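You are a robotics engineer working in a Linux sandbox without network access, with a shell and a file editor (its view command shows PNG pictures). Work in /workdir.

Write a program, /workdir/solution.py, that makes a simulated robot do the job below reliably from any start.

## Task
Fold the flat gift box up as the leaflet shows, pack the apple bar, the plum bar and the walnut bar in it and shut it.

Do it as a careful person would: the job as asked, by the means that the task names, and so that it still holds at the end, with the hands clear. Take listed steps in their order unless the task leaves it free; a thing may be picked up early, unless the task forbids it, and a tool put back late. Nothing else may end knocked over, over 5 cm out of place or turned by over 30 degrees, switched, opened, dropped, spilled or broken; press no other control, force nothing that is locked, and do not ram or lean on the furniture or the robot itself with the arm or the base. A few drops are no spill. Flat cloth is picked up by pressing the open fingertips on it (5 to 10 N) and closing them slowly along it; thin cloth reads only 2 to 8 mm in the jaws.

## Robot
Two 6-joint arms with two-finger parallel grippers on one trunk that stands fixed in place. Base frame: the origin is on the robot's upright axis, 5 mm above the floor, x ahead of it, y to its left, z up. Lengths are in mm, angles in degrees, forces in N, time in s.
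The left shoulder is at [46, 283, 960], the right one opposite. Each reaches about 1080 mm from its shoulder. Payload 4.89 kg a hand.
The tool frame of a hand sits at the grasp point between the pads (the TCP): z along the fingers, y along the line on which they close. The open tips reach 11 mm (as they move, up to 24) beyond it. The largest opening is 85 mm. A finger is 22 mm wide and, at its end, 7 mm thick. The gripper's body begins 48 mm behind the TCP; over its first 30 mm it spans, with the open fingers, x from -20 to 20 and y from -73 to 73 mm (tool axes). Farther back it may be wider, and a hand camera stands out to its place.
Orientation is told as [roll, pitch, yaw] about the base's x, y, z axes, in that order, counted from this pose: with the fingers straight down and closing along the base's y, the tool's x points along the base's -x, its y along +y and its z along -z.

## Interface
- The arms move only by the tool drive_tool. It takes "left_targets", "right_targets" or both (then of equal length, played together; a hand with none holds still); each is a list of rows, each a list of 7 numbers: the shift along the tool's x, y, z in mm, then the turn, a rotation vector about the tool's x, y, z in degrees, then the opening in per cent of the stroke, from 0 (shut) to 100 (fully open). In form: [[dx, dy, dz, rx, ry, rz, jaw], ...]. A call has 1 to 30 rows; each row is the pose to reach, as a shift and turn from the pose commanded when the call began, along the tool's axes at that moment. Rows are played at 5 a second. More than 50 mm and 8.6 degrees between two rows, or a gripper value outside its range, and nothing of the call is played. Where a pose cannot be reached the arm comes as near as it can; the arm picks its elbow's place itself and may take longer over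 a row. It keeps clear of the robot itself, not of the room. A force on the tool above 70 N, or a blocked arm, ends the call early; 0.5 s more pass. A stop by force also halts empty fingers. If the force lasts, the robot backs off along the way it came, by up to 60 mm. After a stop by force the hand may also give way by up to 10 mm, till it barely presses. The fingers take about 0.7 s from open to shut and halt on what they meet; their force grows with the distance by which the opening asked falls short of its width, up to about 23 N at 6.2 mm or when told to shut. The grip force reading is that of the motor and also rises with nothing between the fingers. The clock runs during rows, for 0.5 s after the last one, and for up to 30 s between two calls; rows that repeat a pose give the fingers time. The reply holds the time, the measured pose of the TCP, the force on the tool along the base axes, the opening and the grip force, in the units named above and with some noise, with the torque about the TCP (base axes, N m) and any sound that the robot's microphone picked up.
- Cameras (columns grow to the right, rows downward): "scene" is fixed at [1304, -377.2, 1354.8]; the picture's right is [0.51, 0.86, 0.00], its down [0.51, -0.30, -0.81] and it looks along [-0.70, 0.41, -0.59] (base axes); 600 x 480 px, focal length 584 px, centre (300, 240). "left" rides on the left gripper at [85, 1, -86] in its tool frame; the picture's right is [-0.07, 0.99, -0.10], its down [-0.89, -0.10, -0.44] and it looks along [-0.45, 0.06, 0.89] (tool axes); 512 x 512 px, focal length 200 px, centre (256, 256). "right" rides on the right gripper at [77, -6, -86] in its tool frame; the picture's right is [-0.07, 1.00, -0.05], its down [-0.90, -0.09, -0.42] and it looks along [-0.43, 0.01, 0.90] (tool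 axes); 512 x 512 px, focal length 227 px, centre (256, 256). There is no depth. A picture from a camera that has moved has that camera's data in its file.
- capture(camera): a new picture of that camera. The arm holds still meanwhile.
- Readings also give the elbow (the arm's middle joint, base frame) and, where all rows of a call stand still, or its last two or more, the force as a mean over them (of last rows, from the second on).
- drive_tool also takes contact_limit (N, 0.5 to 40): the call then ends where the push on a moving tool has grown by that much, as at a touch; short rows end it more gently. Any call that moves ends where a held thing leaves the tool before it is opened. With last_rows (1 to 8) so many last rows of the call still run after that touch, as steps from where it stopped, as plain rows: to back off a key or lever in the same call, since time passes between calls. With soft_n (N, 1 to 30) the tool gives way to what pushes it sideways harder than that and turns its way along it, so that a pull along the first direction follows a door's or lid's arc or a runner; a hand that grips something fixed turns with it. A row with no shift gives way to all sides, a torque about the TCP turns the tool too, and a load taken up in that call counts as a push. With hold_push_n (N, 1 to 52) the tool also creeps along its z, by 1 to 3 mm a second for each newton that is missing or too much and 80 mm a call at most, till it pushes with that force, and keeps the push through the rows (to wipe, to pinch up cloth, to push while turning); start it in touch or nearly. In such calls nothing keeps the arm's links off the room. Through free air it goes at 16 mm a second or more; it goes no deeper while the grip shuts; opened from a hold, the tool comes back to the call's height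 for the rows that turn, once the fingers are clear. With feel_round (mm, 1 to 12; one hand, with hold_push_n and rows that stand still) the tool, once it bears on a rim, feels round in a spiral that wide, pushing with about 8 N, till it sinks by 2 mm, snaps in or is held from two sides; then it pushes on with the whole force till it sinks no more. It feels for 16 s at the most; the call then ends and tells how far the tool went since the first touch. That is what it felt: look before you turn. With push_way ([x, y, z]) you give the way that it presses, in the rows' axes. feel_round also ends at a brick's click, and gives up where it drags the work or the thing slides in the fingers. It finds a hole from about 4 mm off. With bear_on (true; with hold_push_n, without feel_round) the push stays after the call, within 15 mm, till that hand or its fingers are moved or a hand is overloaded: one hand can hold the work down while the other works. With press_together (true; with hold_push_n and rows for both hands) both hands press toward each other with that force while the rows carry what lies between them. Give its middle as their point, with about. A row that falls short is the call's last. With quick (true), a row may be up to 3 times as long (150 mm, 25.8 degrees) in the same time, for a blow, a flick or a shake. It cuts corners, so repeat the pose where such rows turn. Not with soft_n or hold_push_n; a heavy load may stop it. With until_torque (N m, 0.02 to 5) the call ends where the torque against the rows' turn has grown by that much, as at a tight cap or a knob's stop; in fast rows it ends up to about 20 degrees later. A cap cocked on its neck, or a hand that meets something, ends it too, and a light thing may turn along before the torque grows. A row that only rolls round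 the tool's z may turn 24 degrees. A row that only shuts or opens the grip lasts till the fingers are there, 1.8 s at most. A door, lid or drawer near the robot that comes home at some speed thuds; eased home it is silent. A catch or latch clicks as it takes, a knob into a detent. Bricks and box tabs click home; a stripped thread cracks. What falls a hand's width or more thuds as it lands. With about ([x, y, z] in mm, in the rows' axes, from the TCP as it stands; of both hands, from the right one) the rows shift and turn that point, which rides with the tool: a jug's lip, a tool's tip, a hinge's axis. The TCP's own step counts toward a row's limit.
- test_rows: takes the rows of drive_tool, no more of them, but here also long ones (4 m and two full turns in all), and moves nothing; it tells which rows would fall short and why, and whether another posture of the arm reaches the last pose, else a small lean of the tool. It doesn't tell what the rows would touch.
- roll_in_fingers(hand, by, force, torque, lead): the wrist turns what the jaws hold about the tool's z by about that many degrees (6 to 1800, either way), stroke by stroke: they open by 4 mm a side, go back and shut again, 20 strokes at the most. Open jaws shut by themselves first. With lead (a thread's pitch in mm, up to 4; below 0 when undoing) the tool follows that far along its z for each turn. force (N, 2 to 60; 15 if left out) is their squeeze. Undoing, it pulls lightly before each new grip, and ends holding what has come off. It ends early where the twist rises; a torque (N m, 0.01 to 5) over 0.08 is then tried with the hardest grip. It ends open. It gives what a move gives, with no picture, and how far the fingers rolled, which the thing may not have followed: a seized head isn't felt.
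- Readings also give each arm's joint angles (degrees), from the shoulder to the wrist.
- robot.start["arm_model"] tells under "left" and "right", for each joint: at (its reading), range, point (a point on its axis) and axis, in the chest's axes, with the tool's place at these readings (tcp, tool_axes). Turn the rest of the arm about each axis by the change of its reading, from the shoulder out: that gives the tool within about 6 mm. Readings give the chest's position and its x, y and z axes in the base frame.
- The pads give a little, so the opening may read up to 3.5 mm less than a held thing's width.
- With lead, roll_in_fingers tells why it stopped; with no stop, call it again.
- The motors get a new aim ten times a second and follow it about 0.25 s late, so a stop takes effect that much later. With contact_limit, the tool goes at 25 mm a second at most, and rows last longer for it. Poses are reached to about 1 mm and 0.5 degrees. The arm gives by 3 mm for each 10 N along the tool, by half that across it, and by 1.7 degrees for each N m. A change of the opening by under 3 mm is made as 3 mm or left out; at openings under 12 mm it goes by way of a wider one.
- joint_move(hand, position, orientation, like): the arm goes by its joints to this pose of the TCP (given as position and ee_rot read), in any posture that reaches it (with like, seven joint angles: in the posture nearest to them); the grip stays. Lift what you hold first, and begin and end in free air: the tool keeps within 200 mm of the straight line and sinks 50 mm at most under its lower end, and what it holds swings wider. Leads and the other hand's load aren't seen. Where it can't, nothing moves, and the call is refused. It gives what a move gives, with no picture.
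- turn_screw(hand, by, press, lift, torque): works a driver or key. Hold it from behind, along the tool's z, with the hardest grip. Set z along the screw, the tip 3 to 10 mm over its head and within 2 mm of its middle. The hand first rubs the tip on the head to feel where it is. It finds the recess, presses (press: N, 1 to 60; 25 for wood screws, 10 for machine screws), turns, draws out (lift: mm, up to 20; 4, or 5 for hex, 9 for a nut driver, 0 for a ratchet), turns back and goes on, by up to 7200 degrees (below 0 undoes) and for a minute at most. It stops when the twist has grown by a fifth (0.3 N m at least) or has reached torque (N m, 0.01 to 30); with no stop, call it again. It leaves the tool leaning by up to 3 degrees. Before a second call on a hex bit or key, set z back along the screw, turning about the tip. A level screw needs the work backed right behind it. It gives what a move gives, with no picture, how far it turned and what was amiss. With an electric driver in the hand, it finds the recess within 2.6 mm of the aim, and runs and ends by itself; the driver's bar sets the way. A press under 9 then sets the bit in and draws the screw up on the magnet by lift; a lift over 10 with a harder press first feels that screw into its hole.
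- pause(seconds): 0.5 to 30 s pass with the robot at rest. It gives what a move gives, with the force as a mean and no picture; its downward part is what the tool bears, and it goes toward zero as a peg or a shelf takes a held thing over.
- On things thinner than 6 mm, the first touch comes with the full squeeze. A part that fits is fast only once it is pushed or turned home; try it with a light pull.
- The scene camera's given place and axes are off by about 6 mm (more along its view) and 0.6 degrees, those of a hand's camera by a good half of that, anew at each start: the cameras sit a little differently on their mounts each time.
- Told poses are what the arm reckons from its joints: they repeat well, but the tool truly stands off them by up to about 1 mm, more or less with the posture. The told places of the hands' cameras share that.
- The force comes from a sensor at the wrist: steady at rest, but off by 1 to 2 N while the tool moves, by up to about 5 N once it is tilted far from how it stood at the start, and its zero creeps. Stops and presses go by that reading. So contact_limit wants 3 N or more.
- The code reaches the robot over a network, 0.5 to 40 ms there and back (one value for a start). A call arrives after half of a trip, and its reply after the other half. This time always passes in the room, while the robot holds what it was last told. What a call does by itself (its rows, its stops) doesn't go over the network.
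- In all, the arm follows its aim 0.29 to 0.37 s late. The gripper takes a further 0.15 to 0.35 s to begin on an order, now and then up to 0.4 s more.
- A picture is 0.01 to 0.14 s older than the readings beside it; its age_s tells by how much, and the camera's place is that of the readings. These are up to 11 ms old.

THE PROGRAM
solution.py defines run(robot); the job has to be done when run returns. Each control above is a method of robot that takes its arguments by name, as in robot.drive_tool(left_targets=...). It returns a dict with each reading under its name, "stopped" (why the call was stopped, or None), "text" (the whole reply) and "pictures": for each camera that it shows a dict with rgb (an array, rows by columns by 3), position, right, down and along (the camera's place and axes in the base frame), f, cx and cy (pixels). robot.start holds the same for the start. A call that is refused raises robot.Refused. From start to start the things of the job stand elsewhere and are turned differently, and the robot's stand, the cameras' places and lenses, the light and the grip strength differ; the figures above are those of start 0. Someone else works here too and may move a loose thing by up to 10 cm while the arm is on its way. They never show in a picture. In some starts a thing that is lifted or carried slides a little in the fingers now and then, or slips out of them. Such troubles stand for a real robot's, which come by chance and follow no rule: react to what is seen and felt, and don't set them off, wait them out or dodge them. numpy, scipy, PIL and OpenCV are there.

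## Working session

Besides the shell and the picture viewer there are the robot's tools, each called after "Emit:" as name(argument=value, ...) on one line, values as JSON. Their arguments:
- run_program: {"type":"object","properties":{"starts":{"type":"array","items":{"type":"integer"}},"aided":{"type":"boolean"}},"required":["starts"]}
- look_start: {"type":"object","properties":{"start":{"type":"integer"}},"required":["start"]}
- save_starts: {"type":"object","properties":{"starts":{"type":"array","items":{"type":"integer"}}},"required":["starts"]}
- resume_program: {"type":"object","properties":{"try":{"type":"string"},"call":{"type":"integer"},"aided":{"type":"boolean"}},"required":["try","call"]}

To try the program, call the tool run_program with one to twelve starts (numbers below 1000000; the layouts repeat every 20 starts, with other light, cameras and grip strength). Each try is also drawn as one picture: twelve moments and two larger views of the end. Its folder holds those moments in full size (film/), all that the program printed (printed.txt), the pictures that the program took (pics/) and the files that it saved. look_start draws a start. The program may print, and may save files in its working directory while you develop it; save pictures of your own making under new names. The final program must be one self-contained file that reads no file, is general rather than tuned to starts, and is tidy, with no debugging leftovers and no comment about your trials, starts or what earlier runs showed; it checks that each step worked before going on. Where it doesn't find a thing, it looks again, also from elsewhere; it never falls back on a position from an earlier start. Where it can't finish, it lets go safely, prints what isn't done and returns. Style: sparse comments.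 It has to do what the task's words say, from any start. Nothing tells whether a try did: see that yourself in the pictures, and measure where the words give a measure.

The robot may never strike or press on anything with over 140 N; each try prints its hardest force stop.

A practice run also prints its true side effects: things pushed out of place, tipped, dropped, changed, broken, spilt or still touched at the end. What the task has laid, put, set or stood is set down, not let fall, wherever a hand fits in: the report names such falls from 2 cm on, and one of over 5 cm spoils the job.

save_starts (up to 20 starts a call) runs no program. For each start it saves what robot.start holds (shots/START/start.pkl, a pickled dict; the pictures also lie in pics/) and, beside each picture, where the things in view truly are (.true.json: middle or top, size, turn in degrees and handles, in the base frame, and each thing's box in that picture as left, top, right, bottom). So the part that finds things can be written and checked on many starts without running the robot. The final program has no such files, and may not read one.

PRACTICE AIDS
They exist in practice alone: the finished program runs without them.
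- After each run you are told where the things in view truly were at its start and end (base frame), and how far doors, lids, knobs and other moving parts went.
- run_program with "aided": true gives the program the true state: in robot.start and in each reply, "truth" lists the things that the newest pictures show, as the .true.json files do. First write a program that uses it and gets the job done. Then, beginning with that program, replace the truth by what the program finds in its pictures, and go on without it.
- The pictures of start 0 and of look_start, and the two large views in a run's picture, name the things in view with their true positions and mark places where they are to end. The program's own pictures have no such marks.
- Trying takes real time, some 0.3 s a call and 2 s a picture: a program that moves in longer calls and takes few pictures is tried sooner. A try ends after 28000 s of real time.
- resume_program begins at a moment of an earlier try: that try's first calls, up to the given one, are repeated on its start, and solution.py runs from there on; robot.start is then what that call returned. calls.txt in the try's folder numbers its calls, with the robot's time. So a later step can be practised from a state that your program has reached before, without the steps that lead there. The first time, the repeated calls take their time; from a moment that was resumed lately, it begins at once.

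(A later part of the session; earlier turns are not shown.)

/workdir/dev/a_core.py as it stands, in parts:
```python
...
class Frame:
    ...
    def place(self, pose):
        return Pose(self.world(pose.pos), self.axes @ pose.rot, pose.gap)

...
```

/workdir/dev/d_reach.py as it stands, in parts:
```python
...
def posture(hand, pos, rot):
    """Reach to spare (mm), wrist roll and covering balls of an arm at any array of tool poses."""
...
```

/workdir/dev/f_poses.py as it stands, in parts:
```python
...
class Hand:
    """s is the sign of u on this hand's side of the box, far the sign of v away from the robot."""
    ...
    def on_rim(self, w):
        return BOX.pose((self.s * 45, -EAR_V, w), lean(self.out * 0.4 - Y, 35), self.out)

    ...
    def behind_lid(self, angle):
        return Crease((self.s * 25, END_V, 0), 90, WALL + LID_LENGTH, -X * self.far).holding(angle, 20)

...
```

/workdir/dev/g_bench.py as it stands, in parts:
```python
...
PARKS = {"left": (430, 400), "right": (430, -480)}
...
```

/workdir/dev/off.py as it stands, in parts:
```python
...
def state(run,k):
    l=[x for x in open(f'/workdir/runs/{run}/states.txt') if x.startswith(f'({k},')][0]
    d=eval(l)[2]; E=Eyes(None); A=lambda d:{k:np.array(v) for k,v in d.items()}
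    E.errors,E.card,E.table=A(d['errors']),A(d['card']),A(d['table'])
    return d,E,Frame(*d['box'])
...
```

Emit:
resume_program(try="045_start31", call=168, aided=true)

```text
start 31: the program ran to its end; ended at 271 s after 10 calls; force stops 0; side effects: orchard box is still touched; orchard box front is still touched; orchard box inner is still touched; picture: runs/046_start31/film.png
truly, at the start (base frame, mm): flat gift box middle [548.0, -312.0, 738.0], turned -100.0 degrees; apple bar middle [699.0, -55.0, 745.0], turned -141.0 degrees; flat gift box inside top [549.0, -313.0, 740.0], turned -100.0 degrees; plum bar middle [512.0, -19.0, 745.0], turned 166.0 degrees; walnut bar middle [909.0, -127.0, 745.0], turned 55.0 degrees; leaflet middle [672.0, 117.0, 869.0], turned -8.0 degrees; flat gift box right back ear middle [639.0, -435.0, 738.0], turned to 0.0 degrees (shut 90.0, open 0.0); flat gift box right lid wing middle [748.0, -444.0, 738.0], turned to 0.0 degrees (shut 90.0, open 0.0); flat gift box back wall middle [657.0, -331.0, 738.0], turned to -0.0 degrees (shut 90.0, open 0.0); flat gift box lid middle [761.0, -349.0, 738.0], turned to 0.0 degrees (shut 90.0, open 0.0); flat gift box right side middle [530.0, -417.0, 738.0], turned to 0.0 degrees (shut 90.0, open 0.0); flat gift box lid flap middle [860.0, -366.0, 738.0], turned to 0.0 degrees (shut 90.0, open 0.0); flat gift box left back ear middle [674.0, -227.0, 738.0], turned to 0.0 degrees (shut 90.0, open 0.0); flat gift box left lid wing middle [780.0, -255.0, 738.0], turned to 0.0 degrees (shut 90.0, open 0.0); flat gift box left side middle [566.0, -208.0, 738.0], turned to 0.0 degrees (shut 90.0, open 0.0); flat gift box left front ear middle [455.0, -189.0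, 738.0], turned to -0.0 degrees (shut 90.0, open 0.0)
truly, at the end (base frame, mm): flat gift box middle [554.0, -315.0, 738.0], turned -100.0 degrees; apple bar middle [699.0, -55.0, 745.0], turned -141.0 degrees; flat gift box inside top [555.0, -316.0, 740.0], turned -100.0 degrees; plum bar middle [512.0, -19.0, 745.0], turned 166.0 degrees; walnut bar middle [909.0, -127.0, 745.0], turned 55.0 degrees; flat gift box wall top middle [472.0, -301.0, 787.0], turned to 70.5 degrees (shut 90.0, open 0.0); flat gift box left front ear middle [480.0, -250.0, 762.0], turned to 89.6 degrees (shut 90.0, open 0.0); flat gift box inner wall middle [475.0, -302.0, 765.0], turned to 109.5 degrees (shut 90.0, open 0.0); flat gift box front wall middle [468.0, -301.0, 762.0], turned to 89.9 degrees (shut 90.0, open 0.0); flat gift box right back ear middle [625.0, -383.0, 762.0], turned to 92.9 degrees (shut 90.0, open 0.0); flat gift box right side middle [540.0, -396.0, 762.0], turned to 90.0 degrees (shut 90.0, open 0.0); flat gift box back wall middle [663.0, -334.0, 738.0], turned to 0.0 degrees (shut 90.0, open 0.0); flat gift box left side middle [568.0, -235.0, 762.0], turned to 89.9 degrees (shut 90.0, open 0.0); flat gift box left back ear middle [644.0, -275.0, 762.0], turned to 92.6 degrees (shut 90.0, open 0.0); flat gift box lid middle [767.0, -352.0, 738.0], turned to -0.1 degrees (shut 90.0, open 0.0); flat gift box right lid wing middle [754.0, -447.0, 738.0], turned to 0.0 degrees (shut 90.0, open 0.0)
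truly, parts that move: flat gift box right back ear turns from 90 (shut) to 0 (open) degrees: 0 at the start, -59.4 to 162.5 on the way, 92.9 at the end; flat gift box right lid wing turns from 90 (shut) to 0 (open) degrees: 0 at the start, 0 to 0 on the way, 0 at the end; flat gift box back wall turns from 90 (shut) to 0 (open) degrees: -0 at the start, -0 to 0.1 on the way, 0 at the end; flat gift box lid turns from 90 (shut) to 0 (open) degrees: 0 at the start, -0.1 to 0 on the way, -0.1 at the end; flat gift box right side turns from 90 (shut) to 0 (open) degrees: 0 at the start, 0 to 154.9 on the way, 90 at the end; flat gift box lid flap turns from 90 (shut) to 0 (open) degrees: 0 at the start, 0 to 0 on the way, 0 at the end; flat gift box left back ear turns from 90 (shut) to 0 (open) degrees: 0 at the start, -54.4 to 160.6 on the way, 92.6 at the end; flat gift box left lid wing turns from 90 (shut) to 0 (open) degrees: 0 at the start, 0 to 0 on the way, 0 at the end
```

```bash
cd /workdir; d=$(ls -d runs/* | tail -1); echo $d; cat $d/log.txt | cut -c1-160
```

```text
runs/046_start31
1 run cap left | B(1,8,2,0d) WT=96 LFE=90 IW=64 FW=89 RBE=93 RS=90 RFE=90 LS=90 LBE=93
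2 run cap right |
3 run cap scene |
4 run 264s l(-23.1,-72.8,31.1) F(1.4,9.9,19.3) g17 r(27.4,40.3,6.7) F(1.8,2.7,40.2) g22 |
5 run 265s l(-25.7,-77.4,19.3) F(-1.2,1.6,0.9) g26 | B(0,0,2,0d) IW=58
6 run 266s l(-25.3,-82.0,21.1) F(1.0,11.6,0.8) g18 | B(1,-2,2,0d) WT=85 IW=79
7 run 268s l(-25.4,-84.1,21.9) F(0.5,8.2,-2.6) g14 | WT=73 IW=99
8 run 269s l(-25.3,-85.3,22.0) F(1.5,8.3,-7.4) g11 | WT=70 IW=107
9 run 270s l(-25.4,-86.3,23.1) F(2.2,5.9,-8.4) g9 | IW=110 FW=90
10 run 271s l(-25.9,-86.4,27.0) F(0.1,5.8,-8.3) g10 |
```

```bash
cd /workdir/dev; cat > /tmp/a.py <<'X'
import sys; sys.path.insert(0,'/workdir/dev')
from off import *
import glob
for r,k in [(d.split('/')[-1],9) for d in sorted(glob.glob('/workdir/runs/045_*'))]+[(d.split('/')[-1],8) for d in sorted(glob.glob('/workdir/runs/039_*'))]:
    try: d,E,B=state(r,k)
    except IndexError: continue
    H={n:Hand(n,B) for n in PARKS}; lead=H[d['lead']]; aid=[h for h in H.values() if h is not lead][0]
    q=posture(aid.name,*B.place(aid.on_rim(52))[:2]); o=r+' '+lead.name[0]
    for a in (9,25,40,47,55,65,75,90):
        p=posture(lead.name,*B.place(lead.behind_lid(a))[:2])
        g=np.linalg.norm(p.balls[:,None]-q.balls[None],axis=-1)-p.radii[:,None]-q.radii[None]
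        o+=' %d:%.0f'%(a,g.min())+('(%d,%d)'%np.unravel_index(g.argmin(),g.shape) if g.min()<30 else '')
    print(o)
X
python3 /tmp/a.py; rm -rf __pycache__; grep -h "would meet" ../runs/03[5-9]_*/log.txt | cut -c1-220 | head -8
```

```text
045_start18 r 9:177 25:186 40:197 47:203 55:211 65:216 75:199 90:172
045_start22 l 9:29(32,4) 25:17(32,5) 40:13(32,6) 47:12(32,6) 55:12(32,7) 65:13(32,9) 75:16(32,9) 90:40
045_start23 r 9:282 25:269 40:252 47:243 55:232 65:216 75:199 90:172
045_start25 r 9:185 25:192 40:199 47:203 55:208 65:214 75:199 90:172
045_start28 r 9:171 25:179 40:187 47:191 55:196 65:204 75:199 90:172
045_start30 l 9:282 25:269 40:252 47:243 55:232 65:216 75:199 90:172
045_start35 l 9:282 25:269 40:252 47:243 55:232 65:216 75:199 90:172
039_start22 l 9:110 25:100 40:93 47:88 55:87 65:84 75:82 90:93
039_start23 r 9:282 25:269 40:252 47:243 55:232 65:216 75:199 90:172
039_start26 l 9:217 25:198 40:178 47:169 55:162 65:157 75:157 90:166
039_start27 r 9:266 25:269 40:252 47:243 55:232 65:216 75:199 90:172
039_start28 r 9:282 25:269 40:252 47:243 55:232 65:216 75:199 90:172
039_start29 r 9:100 25:114 40:131 47:140 55:152 65:165 75:178 90:172
039_start31 r 9:89 25:96 40:104 47:109 55:113 65:119 75:125 90:135
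039_start32 r 9:99 25:110 40:123 47:130 55:140 65:151 75:161 90:172
039_start33 r 9:162 25:172 40:183 47:189 55:197 65:206 75:199 90:172
039_start34 r 9:204 25:215 40:229 47:236 55:232 65:216 75:199 90:172
```

```bash
cd /workdir/dev && ls && wc -l *.py && cat mk.sh exp.sh && cat h_job.py
```

```text
a_core.py
b_blank.py
c_vision.py
d_reach.py
e_motion.py
exp.sh
f_poses.py
g_bench.py
h_job.py
lf.py
lg
mk.sh
mock.py
mont.py
off.py
old
prys.py
sm
st
sub.py
top.py
tv.py
vis.py
z_dbg.py
   98 a_core.py
   91 b_blank.py
  311 c_vision.py
   79 d_reach.py
   95 e_motion.py
  139 f_poses.py
  224 g_bench.py
  445 h_job.py
   24 lf.py
   50 mock.py
   16 mont.py
   24 off.py
   11 prys.py
    4 sub.py
   23 top.py
   16 tv.py
   21 vis.py
  102 z_dbg.py
 1773 total
#!/bin/bash
# mk.sh            final program
# mk.sh dbg [RUN STEP] with logging, optionally resuming at a step of a run
cd /workdir/dev; cat [a-h]_*.py > ../solution.py
[ -n "$1" ] && cat z_dbg.py >> ../solution.py
[ -n "$2" ] && { l=$(grep "^($3, " ../runs/$2/states.txt); echo "RESUME = $l" >> ../solution.py; echo "$l" | cut -c1-12; }
python3 -m py_compile ../solution.py; rm -rf ../__pycache__
#!/bin/bash
# exp.sh RUNDIR STEP < body : body of def test(job), run on the restored state with the true box pose
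cd /workdir/dev; ./mk.sh dbg $1 $2 >/dev/null
cat >> ../solution.py <<'X'
def run(robot):
    spy = Spy(robot, 0); robot.start.setdefault('pictures', {}); job = spy.job = Job(spy)
    aim = dict(job.arms.aim); restore(job, RESUME[2]); job.arms.aim = aim; job.arms.wait(0.5)
    t = true_box(spy.truth); job.box = Frame((*t.origin[:2], job.box.origin[2]), t.yaw)
    np.set_printoptions(suppress=True, precision=1)
    ang = lambda n: [t['now'] for t in spy.truth if SHORT.get(t['name'][14:]) == n][0]
    try: test(job, job.arms, ang)
    except Failed as e: print('FAILED', e)
def test(job, A, ang):
X
cat >> ../solution.py
# ---------------------------------------------------------------- the job

FINGER_ROOM = 19.0
Grasp = namedtuple("Grasp", "hand point camera tilt put_camera")


def square(half, step):
    return np.mgrid[-half:half + 1:step, -half:half + 1:step, 0:1].reshape(3, -1).T


class Job(Bench):
    def __init__(self, robot):
        super().__init__(robot)
        self.lead = self.aid = self.carrier = self.pin = None
        self.packed, self.bar_width = {}, BAR_WIDTH

    def steps(self):
        return [("finding the box", self.survey),
                ("folding the sides", self.fold_sides),
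                ("folding the ears", self.fold_ears),
                ("locking the front wall", self.fold_front),
                ("folding the back wall", self.fold_back),
                ("folding the lid's wings and flap", self.fold_lid),
                *[(f"packing the {name} bar", lambda name=name: self.pack(name)) for name in BAR_HUES],
                ("raising the lid", self.raise_lid),
                ("shutting the lid", self.shut)]

    def hold(self, hand, u, v, gap=45.0, force=40.0):
        """Pin the card to the table with two fingertips."""
        self.pin = u, v, gap
        self.travel(self.other(hand), self.other(hand).watching(v))
        for _ in range(4):
            self.travel(hand, hand.holding(u, v, 75, gap), 70)
            if self.track("left", "right") > 10:
                continue
            self.go(hand, *[hand.holding(u, v, w, gap) for w in (40, 20, CARD + 3)])
            if self.arms.press(hand.name, -UP, force, 22) > force / 2 and self.track("left", "right", held=True) < 12:
                return
            self.let_go(hand)
        raise Failed("the card would not stay under the holding hand")

    def let_go(self, hand):
        aim = self.arms.aim[hand.name]
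        self.arms.go(hand.name, *[moved(aim, UP * up)._replace(gap=aim.gap + 8) for up in (10, 20, 30, 84)])

    def approach(self, hand, crease):
        """A way to a flat panel's edge right at the table, whose height is felt beside the panel or else on it."""
        for out, thick in ((crease.length + 4, 0), (crease.length - 26, CARD)):
            self.go(hand, *[crease.finger(out, thick + up) for up in (12, 2)])
            free = self.arms.force(hand.name)
            self.go(hand, crease.finger(out, thick - 2.8), step=1.6)
            level = self.box.local(self.arms.tip(hand.name))[2] - thick - 0.4
            felt = (self.arms.force(hand.name) - free)[2] > 2
            if thick or not felt:
                self.go(hand, crease.finger(out, 12), crease.beside(12))
            if felt:
                break
        high = level + thick / 2
        return [crease.finger(crease.length + out, up) for out, up in ((4, high), (4, high), (-1, high), (-1, level))], free

    def pry(self, hand, panel, crease, force, angle):
        """Lift a flat panel by friction on its edge, so far that it stays off the table."""
        arms, name = self.arms, hand.name
        for push in force * vec(1, 1.15, 1.3, 1.15, 1.3):
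            self.travel(hand, crease.beside(40), 70)
            way, free = self.approach(hand, crease)
            lifted, inward = False, -crease.frame.axes[:, 0]
            if self.attempt(hand, *way, moved(way[-1], inward * 0.36 * push), step=3):
                arms.press(name, self.box.axes @ inward, push, 4, free)
                slack = (self.box.local(arms.aim[name].pos) - crease.finger(crease.length, 0).pos) @ crease.frame.axes
                arc = [crease.prying(a, slack, push) for a in sweep(4, angle, 4)]
                lifted = self.attempt(hand, *arc, *arc[-1:] * 5, step=10) and np.linalg.norm(free - arms.force(name)) > 2.5
            self.go(hand, crease.finger(crease.length + 12, crease.length))
            self.folds[panel] = 0.45 * angle * lifted
            self.track(held=True)
            if lifted:
                return
            self.let_go(self.other(hand))
            self.hold(self.other(hand), *self.pin)
        raise Failed("a panel would not lift off the table")

    def stands(self, panel):
        return not self.shows(panel, {panel: 0})

    def free_spot(self, crease_at, most):
        """The spot along a crease where no bar is in the fingers' way."""
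        return min(map(crease_at, sorted(sweep(-most, most, 15), key=abs)),
                   key=lambda crease: self.crowding([self.box.place(crease.beside())]))

    def fold_up(self, hand, panel, crease, peak, dwell):
        """Bend a panel well past the angle at which it is to rest."""
        for _ in range(3):
            self.pry(hand, panel, crease, 25, 50)
            self.go(hand, crease.beside(12), crease.beside(2), *map(crease.scooping, sweep(15, 55, 8)),
                    *map(crease.holding, sweep(66, peak, 8)), step=12)
            self.arms.wait(dwell)
            self.go(hand, *map(crease.holding, sweep(peak, peak / 2, 18)), crease.beside(75))
            self.folds[panel] = 0.56 * peak
            self.look(hand.name)
            if self.stands(panel):
                return
        raise Failed("a panel would not stand")

    def watch(self):
        for hand in self.hands:
            self.travel(hand, hand.watching())
        self.track()

    def place_blank(self):
        """Slide the blank to where both hands can work on it."""
        for tries_left in (3, 2, 1, 0):
            place, self.lead = self.best_place(tray_pairs, square(200, 20), [0], rectangle(-100, 100, -120, 130))
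            self.aid = self.other(self.lead)
            if place is self.box or not tries_left:
                return
            self.hold(self.aid, 25, 40, force=12)
            self.arms.shift(self.aid.name, place.origin - self.box.origin, step=8)
            self.box = Frame(place.origin, self.box.yaw)
            self.let_go(self.aid)
            self.watch()

    def fold_sides(self):
        self.place_blank()
        for hand in (self.lead, self.aid):
            self.hold(self.other(hand), 25, 0)
            self.fold_up(hand, ("side", hand.s), self.free_spot(hand.side, 45), 160, 6)
            self.let_go(self.other(hand))

    def bend_ears(self, hand):
        self.hold(self.other(hand), 25, 0)
        for end, peak in ((1, 163), (-1, 156)):
            self.travel(hand, hand.at_ear(end, -42), 72)
            self.go(hand, *[hand.at_ear(end, a) for a in sweep(-25, peak, 14)], step=15)
            self.arms.wait(3)
            self.go(hand, *[hand.at_ear(end, a) for a in sweep(peak, peak / 2, 25)], hand.at_ear(end, peak / 2, 75))
            self.folds["ear", hand.s, end] = 90
        self.go(hand, *[hand.side().finger(30, up, 12) for up in (75, 34)])
        self.go(hand, *[hand.side().finger(out, 34, 12) for out in (10, 0, 0, 0, 20)], hand.side().beside(75), step=20)
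        self.let_go(self.other(hand))

    def fold_ears(self):
        undone = self.aid, self.lead
        for _ in range(3):
            for hand in undone:
                self.bend_ears(hand)
            self.watch()
            undone = [hand for hand in self.hands if not all(self.stands(("ear", hand.s, end)) for end in (1, -1))]
            if not undone:
                return
        raise Failed("an ear would not stay bent")

    def bend_front(self):
        """Raise the front wall, and bend the inner wall over its top."""
        hand = self.lead
        u = min((0, 15, -15, 30, -30), key=lambda u: self.crowding(
            map(self.box.place, [hand.inner(u).beside(), hand.at_front(124, 4, u=24 + u)])))
        self.pry(hand, "inner", hand.inner(u), 19, 62)
        for _ in range(3):
            self.travel(hand, hand.at_front(124, 30, u=24 + u), 50)
            path = [(124, 4)] + [(91 * cos(a) + 13, 91 * sin(a) - 15) for a in sweep(12, 66, 8)]
            self.go(hand, *[hand.at_front(*p, u=24 + u) for p in path], step=14)
            self.go(hand, *[hand.at_front(84 * cos(a) + 13, 84 * sin(a) - 6) for a in sweep(72, 106, 8)], step=7)
            self.go(hand, *[hand.at_front(*p) for p in ((-19, 70), (-26, 64), (-29, 56), (-28, 49), (-26, 44))], step=3)
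            self.arms.wait(3)
            self.go(hand, *[hand.at_front(*p) for p in ((-28, 56), (-20, 72), (0, 84), (25, 92), (60, 100))])
            self.folds.update(front=48, inner=64)
            self.track(held=True)
            if not self.shows("inner", {"front": 0, "inner": 25}):
                return
        raise Failed("the front wall would not stand")

    def clamp_front(self):
        """Push the front wall upright with one finger, and fold the inner wall down against it with the other."""
        arms, hand = self.arms, self.lead
        for _ in range(3):
            self.go(hand, *[hand.at_front(out, up, 70, 42) for out, up in ((85, 80), (65, 55), (47, 33))])
            self.go(hand, *[hand.at_front(44 * cos(a) + 1, 44 * sin(a) + 1, 70, 42) for a in sweep(48, 90, 10)])
            self.go(hand, hand.at_front(1, 45, 42, 42), step=0.7)
            self.go(hand, hand.at_front(1, 34, 40, 36), hand.at_front(1, 27, 32, 27), step=1.5)
            if arms.measured(hand.name).gap < 38:
                arms.heard = ""
                self.go(hand, *[hand.at_front(1, *p) for p in ((24, 21, 17), (21, 14, 8), (19, 8, 0))], step=2)
                return
            arms.grip(hand.name, 70)
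            self.go(hand, hand.at_front(25, 95, 70, 42), hand.at_front(85, 95, 70, 42))
            self.track(held=True)
        raise Failed("the inner wall would not fold down")

    def fold_front(self):
        """One hand clamps the doubled wall; the other presses its tabs into the base."""
        arms, hand, aid = self.arms, self.lead, self.aid
        self.hold(aid, 35, 36, gap=20)
        self.bend_front()
        self.clamp_front()
        self.let_go(aid)
        self.go(aid, *[aid.holding(58, -EAR_V, w, 0) for w in (85, 70, 60)], step=15)
        free = arms.force(aid.name)
        for force, clamp in ((8, 8), (20, 8), (32, 8), (45, 8), (60, 8), (60, 0)):
            if arms.heard.count("click") < 2:
                if clamp != arms.aim[hand.name].gap:
                    arms.grip(hand.name, clamp)
                arms.press(aid.name, -UP, force, 10, free)
        arms.shift(aid.name, 0.3 * (arms.force(aid.name) - free) * (X + Y) + self.box.axes @ Y)
        arms.grip(hand.name, 30)
        arms.press(aid.name, -UP, 58, 6, free)
        arms.wait(2)
        arms.shift(aid.name, UP * 50)
        arms.shift(hand.name, UP * 60)
        if "click" not in arms.heard:
            raise Failed("the tabs did not click home")
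        self.folds.update(dict.fromkeys([("side", 1), ("side", -1), "front", "top", "inner"], 90))
        self.watch()

    def grasp_pose(self, frame, grasp, camera, up, gap):
        way = grasp.camera @ camera
        point = X * grasp.point * way + UP * (5 + up + 11 * abs(sin(grasp.tilt)))
        return frame.pose(point, lean(camera, grasp.tilt), camera, gap)

    def plan_grasp(self, name, slot):
        def cost(grasp):
            taking = [self.grasp_pose(self.bars[name].frame, grasp, grasp.camera, up, 50) for up in (0, 70)]
            putting = [self.grasp_pose(slot, grasp, grasp.put_camera, 0, 40)]
            pos, rot = stacked(taking + putting)
            rolls = posture(grasp.hand.name, pos, rot).roll
            return (self.strain(grasp.hand.name, pos, rot) + self.crowding(taking[:1], but=name)
                    + grasp.tilt ** 2 + grasp.point ** 2 + np.ptp(rolls) / 4)

        options = product(self.hands, (0, -12, 12), (X, -X), (0, -12, 12, -24, 24), (X, -X))
        return min((Grasp(*option) for option in options), key=cost)

    def hover(self, name, slot):
        """Bring an open hand over a bar and measure it from there."""
        for attempt, aside in enumerate((0, 0, 50, 0, 90, 50)):
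            if name not in self.bars:
                self.look()
                if not any(self.spot_bar(name, views) for views in self.look_around()):
                    break
            grasp, thought = self.plan_grasp(name, slot), self.bars.pop(name).frame
            self.park(self.other(grasp.hand).name)
            above = self.grasp_pose(thought, grasp, grasp.camera, 85, 75)
            self.fly(grasp.hand.name, moved(above, aside * unit(self.box.origin + UP * 20 - thought.origin)))
            bar = self.spot_bar(name, self.look(grasp.hand.name), thought.origin, 210)
            if bar and (bar.whole or attempt > 2):
                off, turned = np.linalg.norm(bar.frame.origin - thought.origin), wrap(bar.frame.yaw - thought.yaw, 180)
                if off < 14 and abs(turned) < 12:
                    return grasp, Frame(bar.frame.origin, thought.yaw + turned)
        raise Failed(f"the {name} bar is not to be seen")

    def take(self, grasp, frame, width):
        arms, name = self.arms, grasp.hand.name
        arms.go(name, *[self.grasp_pose(frame, grasp, grasp.camera, up, width + 14) for up in (80, 70, 50, 22)])
        if arms.drive({name: [self.grasp_pose(frame, grasp, grasp.camera, 0, width + 14)]}, step=5, contact_limit=6):
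            arms.grip(name, 0)
            if arms.measured(name).gap > 10:
                return True
        arms.grip(name, width + 14)
        arms.shift(name, UP * 80)
        return False

    def carry(self, grasp, slot):
        arms, name = self.arms, grasp.hand.name
        width = arms.measured(name).gap
        above, low, down = (self.grasp_pose(slot, grasp, grasp.put_camera, CARD + up, 0) for up in (65, 9, -0.5))
        self.carrier = name
        if arms.drive({name: self.route(name, above, 72) + [low]}, step=30, carrying=True):
            arms.drive({name: [down]}, step=3, carrying=True, contact_limit=4)
        self.release()
        return width + 1

    def release(self):
        """Set down what is still in the hand."""
        arms, name = self.arms, self.carrier
        height = arms.tip(name)[2] - self.box.origin[2] - CARD
        if arms.measured(name).gap > 10:
            if height > 12:
                arms.drive({name: [moved(arms.aim[name], -UP * height)]}, step=4, carrying=True, contact_limit=4)
            arms.grip(name, arms.measured(name).gap + 7)
        self.carrier = None
        arms.shift(name, UP * 85)

    def slot(self, index):
        """Where the middle of a bar is to end, and where it is set down with room for the fingers."""
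        width = self.bar_width
        final = (index - 1) * width + FINGER_ROOM * ((index == 2) - 0.5)
        return final, (-24, final + FINGER_ROOM, final)[index]

    def pack(self, name):
        index = len(self.packed)
        for _ in range(5):
            grasp, frame = self.hover(name, self.box.sub((0, self.slot(index)[1], 0)))
            hand = grasp.hand
            if self.take(grasp, frame, min(self.bars.pop(name).width, 38)):
                self.bar_width = max(self.carry(grasp, self.box.sub((0, self.slot(index)[1], 0))), 31)
                final, dropped = self.slot(index)
                self.arms.grip(hand.name, 75)
                bar = self.spot_bar(name, self.look(hand.name), self.box.origin + UP * CARD, 300)
                if bar and np.linalg.norm(self.box.local(bar.frame.origin)[:2] - (0, dropped)) < 16:
                    self.packed[name] = self.bars.pop(name)
                    if dropped > final:
                        self.nudge(hand, grasp.put_camera, dropped + self.bar_width / 2, final + self.bar_width / 2)
                    return
        raise Failed(f"the {name} bar did not get into the box")

    def nudge(self, hand, camera, start, end):
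        """Slide a bar toward the front wall, by its rear edge."""
        path = (start + 7, 80), (start + 7, 50), (start + 7, 8), (end, 8), (end + 5, 8), (end + 5, 90)
        self.go(hand, *[BOX.pose((0, v + 13, w), -UP, camera) for v, w in path], step=12)
        self.track(hand.name, "scene")

    def drag(self, place):
        """Slide the tray to a place by its front wall."""
        hand = self.easiest(lambda h: self.way_to(place, h.at(24, -EAR_V, 26, 0, 11)))
        self.travel(hand, hand.at(24, -EAR_V, 80, 34, 11))
        self.track(hand.name, "scene")
        self.go(hand, *[hand.at(24, -EAR_V, w, 34, 11) for w in (70, 45, 26)])
        self.arms.grip(hand.name, 0)
        self.arms.go(hand.name, *self.way_to(place, hand.at(24, -EAR_V, 25, 0, 11)), step=12)
        self.box = place
        self.arms.grip(hand.name, 30)
        self.arms.shift(hand.name, UP * 60)

    def place_tray(self):
        for name in PARKS:
            self.park(name)
        self.look()
        for name in BAR_HUES:
            self.spot_bar(name, self.views)
        place, self.lead = self.best_place(lid_pairs, square(240, 20), range(-40, 41, 10), rectangle(-70, 70, -100, 240))
        self.aid = self.other(self.lead)
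        if place is not self.box:
            self.drag(place)

    def fold_back(self):
        """Fold the back wall square to the base by tipping the tray up while the lid is pinned."""
        self.place_tray()
        arms, hand = self.arms, self.lead
        for _ in range(3):
            self.hold(self.aid, 25, 200)
            self.travel(hand, hand.round_side(0, 80, 30))
            self.go(hand, *[hand.round_side(0, w, 30) for w in (60, 40, 28)])
            arms.grip(hand.name, 0)
            self.go(hand, *[hand.round_side(a, 28, 0) for a in sweep(0, 90, 5)])
            arms.wait(2)
            held = arms.measured(hand.name).gap > CARD / 2
            self.go(hand, *[hand.round_side(a, 28, 0) for a in sweep(90, 0, 5)])
            arms.wait(3)
            arms.grip(hand.name, 30)
            self.go(hand, hand.round_side(0, 80, 30))
            if held:
                return
            self.let_go(self.aid)
        raise Failed("the tray slid out of the fingers")

    def fold_lid(self):
        lead, aid = self.lead, self.aid
        self.fold_up(lead, ("wing", lead.s), self.free_spot(lead.wing, 30), 145, 3)
        self.fold_up(lead, "flap", self.free_spot(lead.flap, 30), 140, 3)
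        self.let_go(aid)
        self.hold(lead, 25, 200)
        self.fold_up(aid, ("wing", aid.s), self.free_spot(aid.wing, 30), 145, 3)
        self.let_go(lead)

    def raise_lid(self):
        """Lift the lid off the table by its flap, then push it upright from behind."""
        arms, hand, aid = self.arms, self.lead, self.aid
        self.travel(aid, aid.on_rim(80))
        self.travel(hand, hand.round_flap(0, 75, 50, 5))
        self.track("left", "right")
        self.go(aid, aid.on_rim(58))
        arms.press(aid.name, -UP, 18, 14)
        self.go(hand, hand.round_flap(0, 55, 50, 5), hand.round_flap(0, 18, 50, 5), *[hand.round_flap(0, 18, 0)] * 4)
        self.go(hand, *[hand.round_flap(a, 18, 0) for a in sweep(0, 55, 5)])
        arms.wait(3)
        self.go(hand, *[hand.round_flap(a, 18, 0) for a in sweep(55, 24, 8)])
        arms.grip(hand.name, 30)
        self.go(hand, hand.round_flap(24, 80, 30))
        self.travel(hand, moved(hand.behind_lid(9), Y * 12), 170)
        self.go(hand, *[hand.behind_lid(a) for a in sweep(9, 90, 5)])
        self.go(hand, *[hand.over_wing(80 - 22 * t, 30 + 75 * t, t) for t in np.linspace(0, 1, 5)])
        self.folds.update(back=89, lid=32)

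    def tuck_wings(self):
        arms, aid = self.arms, self.aid
        arms.shift(aid.name, UP * 20)
        beside = aid.over_wing(68, 105)
        self.go(aid, *aid.off_rim())
        self.travel(aid, moved(beside, aid.out * 45))
        self.track("left", "right", held=True)
        self.go(aid, beside, aid.over_wing(58, 105))
        self.go_both(lambda hand: [hand.over_wing(58, u) for u in sweep(105, 72, 5)])
        self.go_both(lambda hand: [hand.over_wing(a, 72) for a in sweep(58, 38, 3)])
        self.go_both(lambda hand: [hand.over_wing(a, 72) for a in sweep(38, 18, 3)])
        self.go_both(lambda hand: [hand.over_wing(18, u) for u in (80, 86)])
        self.folds.update({"back": 90, "lid": 72, ("wing", 1): 90, ("wing", -1): 90})

    def tuck_flap(self):
        hand, aid = self.lead, self.aid
        self.arms.shift(aid.name, UP * 45)
        self.travel(aid, moved(aid.over_flap(18, 25), UP * 45), 0)
        self.track(held=True)
        self.go(aid, aid.over_flap(18, 25), step=15)
        self.travel(hand, hand.behind_back(25, 30), 115)
        self.go(hand, hand.behind_back(0, 30), step=8)
        self.go(aid, aid.over_flap(18, -6), step=5)
        self.go(aid, *[aid.over_flap(a, -6) for a in sweep(18, 11, 1.5)])
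        self.go(aid, aid.over_flap(11, 22), step=8)
        self.go(aid, *[aid.over_flap(a, 22) for a in sweep(11, -0.5, 1.5)])
        self.arms.wait(4)
        self.go(hand, hand.behind_back(20, 30), hand.behind_back(20, 90))
        self.folds = dict.fromkeys(PANELS.keys() - {"base"}, 90)

    def shut(self):
        self.tuck_wings()
        self.tuck_flap()
        self.travel(self.aid, self.aid.watching())
        self.arms.wait(3)
        self.watch()
        if self.shows("lid", {"lid": 82}):
            raise Failed("the lid stands ajar")

    def lift_off(self, name):
        arms = self.arms
        if self.carrier == name:
            self.release()
        arms.grip(name, max(arms.aim[name].gap, 20))
        arms.go(name, raised(arms.aim[name], HIGH - 120))

    def stand_clear(self):
        for move, name in product((self.lift_off, self.park), PARKS):
            try:
                move(name)
            except (Failed, self.arms.robot.Refused) as trouble:
                print(f"Could not take the {name} hand clear: {trouble}.")


def run(robot):
    job = Job(robot)
    steps = job.steps()
    for done, (_, step) in enumerate(steps):
        try:
            step()
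        except (Failed, robot.Refused) as trouble:
            print(f"Stopped: {trouble}. Not done: {', '.join(what for what, _ in steps[done:])}.")
            break
    job.stand_clear()
```

```bash
cd /workdir/dev && cat a_core.py b_blank.py d_reach.py e_motion.py
```

```text
"""Fold a flat mailer box, pack three bars in it and shut it."""
import re
from collections import namedtuple
from itertools import product

import cv2
import numpy as np
from scipy.optimize import least_squares
from scipy.spatial.transform import Rotation

Pose = namedtuple("Pose", "pos rot gap")
X, Y, UP = np.eye(3)
FULL_GAP = 85.0


class Failed(Exception):
    pass


def vec(*a):
    return np.array(a, float)


def unit(v):
    return np.asarray(v, float) / np.linalg.norm(v)


def sin(deg):
    return np.sin(np.radians(deg))


def cos(deg):
    return np.cos(np.radians(deg))


def turn(axis, deg):
    return Rotation.from_rotvec(unit(axis) * deg, degrees=True).as_matrix()


def wrap(deg, period=360.0):
    return (deg + period / 2) % period - period / 2


def sweep(first, last, step):
    return np.linspace(first, last, int(np.ceil(abs(last - first) / step)) + 1)


def lean(toward, deg):
    """Finger direction of a hand that leans this way from the vertical."""
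    return -unit(toward) * sin(deg) - UP * cos(deg)


def tip_reach(gap):
    """How far the fingertips stand beyond the TCP at this opening."""
    return np.sqrt(57.5 ** 2 - (gap / 2 - 5.6) ** 2) - 33.0


def moved(pose, by):
    return pose._replace(pos=pose.pos + by)


def raised(pose, level):
    return moved(pose, UP * max(0, level - pose.pos[2]))


def between(a, b, t, twist=0.0):
    spin = Rotation.from_matrix(a.rot.T @ b.rot).as_rotvec()
    return Pose(a.pos + t * (b.pos - a.pos), a.rot @ Rotation.from_rotvec(t * spin).as_matrix() @ turn(UP, t * twist),
                a.gap + t * (b.gap - a.gap))


class Frame:
    """A level frame on the table."""

    def __init__(self, origin, yaw):
        self.origin, self.yaw = np.array(origin, float), float(yaw)
        self.axes = turn(UP, yaw)

    def world(self, p):
        return self.origin + np.asarray(p, float) @ self.axes.T

    def local(self, p):
        return (np.asarray(p, float) - self.origin) @ self.axes

    def sub(self, p, yaw=0.0):
        return Frame(self.world(p), self.yaw + yaw)

    def place(self, pose):
        return Pose(self.world(pose.pos), self.axes @ pose.rot, pose.gap)

    def pose(self, point, fingers, camera, gap=0.0, offset=(0, 0, 0)):
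        """Tool pose that puts the fingertips' middle (plus a tool-axes offset) at a local point."""
        z = unit(fingers)
        x = unit(camera - z * (z @ camera))
        rot = self.axes @ np.column_stack([x, np.cross(z, x), z])
        return Pose(self.world(point) - rot @ (vec(*offset) + UP * tip_reach(gap)), rot, gap)


# ---------------------------------------------------------------- the box's pattern
# Box frame: u across the base, v from the front wall toward the lid, w up from the table.

CARD = 3.0
SIDE_U, EAR_V, END_V, WALL = 81.5, 83.2, 86.6, 48.0
INNER_LENGTH = 52.3
LID_V, LID_LENGTH, WING_U, RIM = 134.6, 163.3, 77.0, 40.0
FLAP_V = LID_V + LID_LENGTH
Slab = namedtuple("Slab", "rot shift outline sure")


def pattern():
    """For each panel its parent, the way it points from its crease, and its flat outline."""
    def strip(v0, v1, u0, u1):
        return [(u0, v0), (u1, v1), (-u1, v1), (-u0, v0)]

    panels = {
        "base": (None, Y, strip(-END_V, END_V, SIDE_U, SIDE_U)),
        "front": ("base", -Y, strip(-END_V, -134.5, 83, 83)),
        "top": ("front", -Y, strip(-134.5, -141.4, 79, 79)),
        "inner": ("top", -Y, strip(-141.4, -187, 79, 76)),
        "back": ("base", Y, strip(END_V, LID_V, SIDE_U, SIDE_U)),
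        "lid": ("back", Y, strip(LID_V, FLAP_V, WING_U, WING_U)),
        "flap": ("lid", Y, strip(FLAP_V, FLAP_V + RIM, 72, 61)),
    }
    wing = [(77, 140), (91, 147), (103, 159), (112, 173), (117, 187), (117, 277), (77, 293)]
    for s in (1, -1):
        panels["side", s] = ("base", X * s, [(s * SIDE_U, EAR_V), (s * 129.5, EAR_V),
                                             (s * 129.5, -EAR_V), (s * SIDE_U, -EAR_V)])
        panels["wing", s] = ("lid", X * s, [(s * u, v) for u, v in wing])
        for e, end in ((1, 138), (-1, 142)):
            ear = [(84.5, EAR_V), (128, EAR_V), (128, end - 16), (118, end), (84.5, end)]
            panels["ear", s, e] = (("side", s), Y * e, [(s * u, e * v) for u, v in ear])
    return panels


PANELS = pattern()


def folded(folds):
    """Where each panel lies in the box frame at these crease angles."""
    slabs = {None: Slab(np.eye(3), np.zeros(3), None, True)}
    for name, (parent, outward, outline) in PANELS.items():
        angle, on = folds.get(name, 0), slabs[parent]
        hinge, spin = vec(*outline[0], CARD / 2), turn(np.cross(outward, UP), angle)
        slabs[name] = Slab(on.rot @ spin, on.shift + on.rot @ (hinge - spin @ hinge),
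                           cv2.convexHull(np.float32(outline))[:, 0].astype(float), on.sure and angle in (0, 90))
    del slabs[None]
    return slabs


def on_slab(slab, flat, w=CARD / 2):
    return np.c_[flat, np.full(len(flat), w)] @ slab.rot.T + slab.shift


def within(outline, flat):
    edges, to = np.roll(outline, -1, 0) - outline, flat[..., None, :] - outline
    return (edges[:, 0] * to[..., 1] - edges[:, 1] * to[..., 0] >= -1e-6).all(-1)


def along_outline(outline, step):
    """Points along a polygon's edges, and the edges' directions there."""
    points, ways = [], []
    for a, b in zip(outline, np.roll(outline, -1, 0)):
        count = int(np.linalg.norm(b - a) / step) + 1
        points += [a + (b - a) * (i + 0.5) / count for i in range(count)]
        ways += [unit(b - a)] * count
    return np.array(points), np.array(ways)


def rim_points(slabs, step=10):
    return np.vstack([on_slab(s, along_outline(s.outline, step)[0]) for s in slabs.values()])


def face_points(slab, step=5):
    (u0, v0), (u1, v1) = slab.outline.min(0), slab.outline.max(0)
    flat = np.mgrid[u0 + 3:u1 - 2:step, v0 + 3:v1 - 2:step].reshape(2, -1).T
    return on_slab(slab, flat[within(slab.outline, flat)])


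def strikes(slabs, eye, rays):
    """Which rays from the eye (box frame) may meet the card; panels at an unsure angle count as thick."""
    struck = np.zeros(rays.shape[:-1], bool)
    for slab in slabs.values():
        origin, ways = (eye - slab.shift) @ slab.rot, rays @ slab.rot
        for w in (0, CARD / 2, CARD) if slab.sure else (-8, CARD / 2, CARD + 8):
            far = (w - origin[2]) / (ways[..., 2] + 1e-12)
            struck |= (far > 0) & within(slab.outline, origin[:2] + far[..., None] * ways[..., :2])
    return struck


# ---------------------------------------------------------------- reach

BASES = {"left": vec(60, 420, 960), "right": vec(60, -420, 960)}
UPPER_ARM, FOREARM, WRIST_SIDE, WRIST_LINK, TOOL_LENGTH = 425.0, 392.0, 134.0, 100.0, 242.0
HAND_BALLS = np.array([(0, 0, 8, 15), (0, 20, -30, 22), (0, -20, -30, 22), (0, 45, -62, 24), (0, -45, -62, 24),
                       (0, 0, -95, 42), (-20, 0, -130, 42), (0, 0, -170, 45), (0, 0, -215, 45), (78, 0, -100, 26)], float)
LEAFLET_HALF, LEAFLET_SLOPE = 210.0, vec(0, 153, 265)
Posture = namedtuple("Posture", "spare roll balls radii")


def posture(hand, pos, rot):
    """Reach to spare (mm), wrist roll and covering balls of an arm at any array of tool poses."""
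    def dot(a, b):
        return (a * b).sum(-1)

    side, base = (1 if hand == "left" else -1), BASES[hand]
    fingers = rot[..., 2]
    centre = pos - TOOL_LENGTH * fingers - base
    radius = np.maximum(np.hypot(centre[..., 0], centre[..., 1]), WRIST_SIDE)
    pan = np.arctan2(centre[..., 1], centre[..., 0]) + side * np.arcsin(WRIST_SIDE / radius)
    ahead = np.stack([np.cos(pan), np.sin(pan), 0 * pan], -1)
    left = np.cross(UP, ahead)
    link = np.cross(fingers, left)
    link /= np.linalg.norm(link, axis=-1, keepdims=True)
    knee = centre - WRIST_LINK * link
    out, up = dot(knee, ahead), knee[..., 2]
    span = np.hypot(out, up)
    rise = np.arctan2(up, out) + np.arccos(np.clip(
        (UPPER_ARM ** 2 + span ** 2 - FOREARM ** 2) / (2 * UPPER_ARM * span), -1, 1))
    elbow = UPPER_ARM * (ahead * np.cos(rise)[..., None] + UP * np.sin(rise)[..., None])
    wrist, inward = knee + side * 127 * left, -side * 138 * left
    links = [(inward, inward + elbow, 70, 9), (inward + elbow, elbow, 74, 4), (elbow, wrist, 64, 10),
             (wrist + side * 20 * left, wrist, 64, 1), (wrist, knee, 57, 4), (knee, centre, 57, 3),
             (centre, centre - 20 * fingers, 57, 2)]
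    balls = [base + a + t * (b - a) for a, b, _, count in links for t in np.linspace(0, 1, count)]
    balls += [pos + rot @ ball[:3] for ball in HAND_BALLS]
    radii = np.r_[[r for _, _, r, count in links for _ in range(count)], HAND_BALLS[:, 3]]
    roll = np.degrees(np.arctan2(dot(rot[..., 1], link), -dot(rot[..., 0], link)))
    trunk = base[0] + np.minimum(knee[..., 0], centre[..., 0]) - 130
    spare = np.minimum.reduce([UPPER_ARM + FOREARM - span, out - np.interp(up, [20, 130], [148, 95]), trunk,
                               4 * (175 - np.abs(roll))])
    return Posture(spare, roll, np.stack(balls, -2), radii)


def leaflet_gap(leaflet, points):
    if leaflet is None:
        return np.full(points.shape[:-1], np.inf)
    p = leaflet.local(points)
    height = np.clip(p @ LEAFLET_SLOPE / (LEAFLET_SLOPE @ LEAFLET_SLOPE), 0, 1)
    nearest = np.clip(p[..., :1], -LEAFLET_HALF, LEAFLET_HALF) * X + height[..., None] * LEAFLET_SLOPE
    return np.linalg.norm(p - nearest, axis=-1)


def arms_gap(one, other):
    return np.min([(np.linalg.norm(one.balls - other.balls[..., [i], :], axis=-1) - one.radii).min(-1) - radius
                   for i, radius in enumerate(other.radii)], 0)


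def lack(value, wanted):
    return np.maximum(wanted - value, 0) ** 2


def stacked(poses):
    return np.array([p.pos for p in poses]), np.array([p.rot for p in poses])


def bar_gap(bar, points):
    beyond = np.abs(bar.frame.local(points)) - (bar.length / 2, bar.width / 2, BAR_HEIGHT)
    return np.linalg.norm(np.maximum(beyond, 0), axis=-1) + np.minimum(beyond.max(-1), 0)


def finger_points(pose):
    """Points on the outside of the fingertips and knuckles."""
    levels = [(11, 0, 0), (11, 13, 6), (18, 31, 43)]
    points = [(x * half, y * (pose.gap / 2 + out), tip_reach(pose.gap) - up)
              for half, out, up in levels for x in (-1, 0, 1) for y in (-1, 1)]
    return pose.pos + np.array(points) @ pose.rot.T


# ---------------------------------------------------------------- motion

class Arms:
    def __init__(self, robot):
        self.robot, self.reply = robot, robot.start
        self.aim = {h: self.measured(h) for h in ("left", "right")}
        self.heard = ""

    def measured(self, hand):
        rot = Rotation.from_euler("xyz", self.reply[hand + "_ee_rot"], degrees=True).as_matrix()
        return Pose(vec(*self.reply[hand + "_position"]), rot @ np.diag([-1.0, 1.0, -1.0]),
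                    float(np.clip(self.reply[hand + "_finger_gap"], 0, FULL_GAP)))

    def force(self, hand):
        return vec(*self.reply[hand + "_wrist_force"])

    def tip(self, hand):
        now = self.measured(hand)
        return now.pos + now.rot[:, 2] * tip_reach(now.gap)

    def wait(self, seconds):
        self.reply = self.robot.pause(seconds=seconds)
        self.heard += self.reply["text"]

    def rows(self, paths, step):
        rows = {h: [] for h in paths}
        last = {h: self.aim[h] for h in paths}
        for i in range(max(map(len, paths.values()))):
            goal = {h: path[min(i, len(path) - 1)] for h, path in paths.items()}
            count = max(max(np.linalg.norm(goal[h].pos - last[h].pos) / step,
                            np.degrees(Rotation.from_matrix(last[h].rot.T @ goal[h].rot).magnitude()) / 8.3) for h in paths)
            count = max(1, int(np.ceil(count - 1e-6)))
            for h in paths:
                rows[h] += [between(last[h], goal[h], (k + 1) / count) for k in range(count)]
            last = goal
        return rows

    def play(self, chunk, options):
        targets = {}
        for h, poses in chunk.items():
            start, self.aim[h] = self.aim[h], poses[-1]
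            targets[h + "_targets"] = [
                [*map(float, (p.pos - start.pos) @ start.rot),
                 *map(float, Rotation.from_matrix(start.rot.T @ p.rot).as_rotvec(degrees=True)),
                 float(np.clip(100 * p.gap / FULL_GAP, 0, 100))] for p in poses]
        self.reply = self.robot.drive_tool(**targets, **options)
        self.heard += self.reply["text"]
        if self.reply["stopped"] or "short by" in self.reply["text"]:
            for h in self.aim if self.reply["stopped"] else chunk:
                self.aim[h] = self.measured(h)._replace(gap=self.aim[h].gap)
            return False
        return True

    def drive(self, paths, step=40.0, carrying=False, **options):
        """Move the hands through lists of poses. False if the move was cut short."""
        rows, before, shortfalls = self.rows(paths, step), dict(self.aim), 0
        for _ in range(40):
            done, count = 30, max(map(len, rows.values()))
            if not self.play({h: r[:30] for h, r in rows.items()}, options):
                short = re.search(r"\(row (\d+):.*?short by ([\d.]+) mm", self.reply["text"])
                # Card that springs away from empty fingers stops both arms like a lost load.
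                lost = re.search(r"row (\d+).*left the tool", self.reply["text"])
                if lost and not carrying:
                    done, rows = int(lost[1]) - 1, {h: rows.get(h, [before[h]] * count) for h in before}
                elif short and float(short[2]) < 25 and shortfalls < 8 and not self.reply["stopped"]:
                    done, shortfalls = int(short[1]), shortfalls + 1
                else:
                    return False
            if done >= count:
                return True
            rows = self.rows({h: r[done:] for h, r in rows.items()}, 45)
        return False

    def go(self, hand, *poses, step=40.0):
        if not self.drive({hand: list(poses)}, step):
            raise Failed(f"the {hand} hand was held up")

    def shift(self, hand, by, step=40.0):
        self.go(hand, moved(self.aim[hand], by), step=step)

    def grip(self, hand, gap):
        self.go(hand, *[self.aim[hand]._replace(gap=gap)] * 2)

    def press(self, hand, way, force, most, free=None):
        """Creep along `way`, at most so many mm, until pushing with about `force`. Gives the push."""
        free = self.force(hand) if free is None else free
        gone, push = 0.0, (free - self.force(hand)) @ way
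        while push < 0.8 * force and gone < most:
            stride = min(max(0.8, 0.36 * (force - push)), most - gone + 0.01)
            self.shift(hand, way * stride, step=3.0)
            gone += stride
            push = (free - self.force(hand)) @ way
        return push
```

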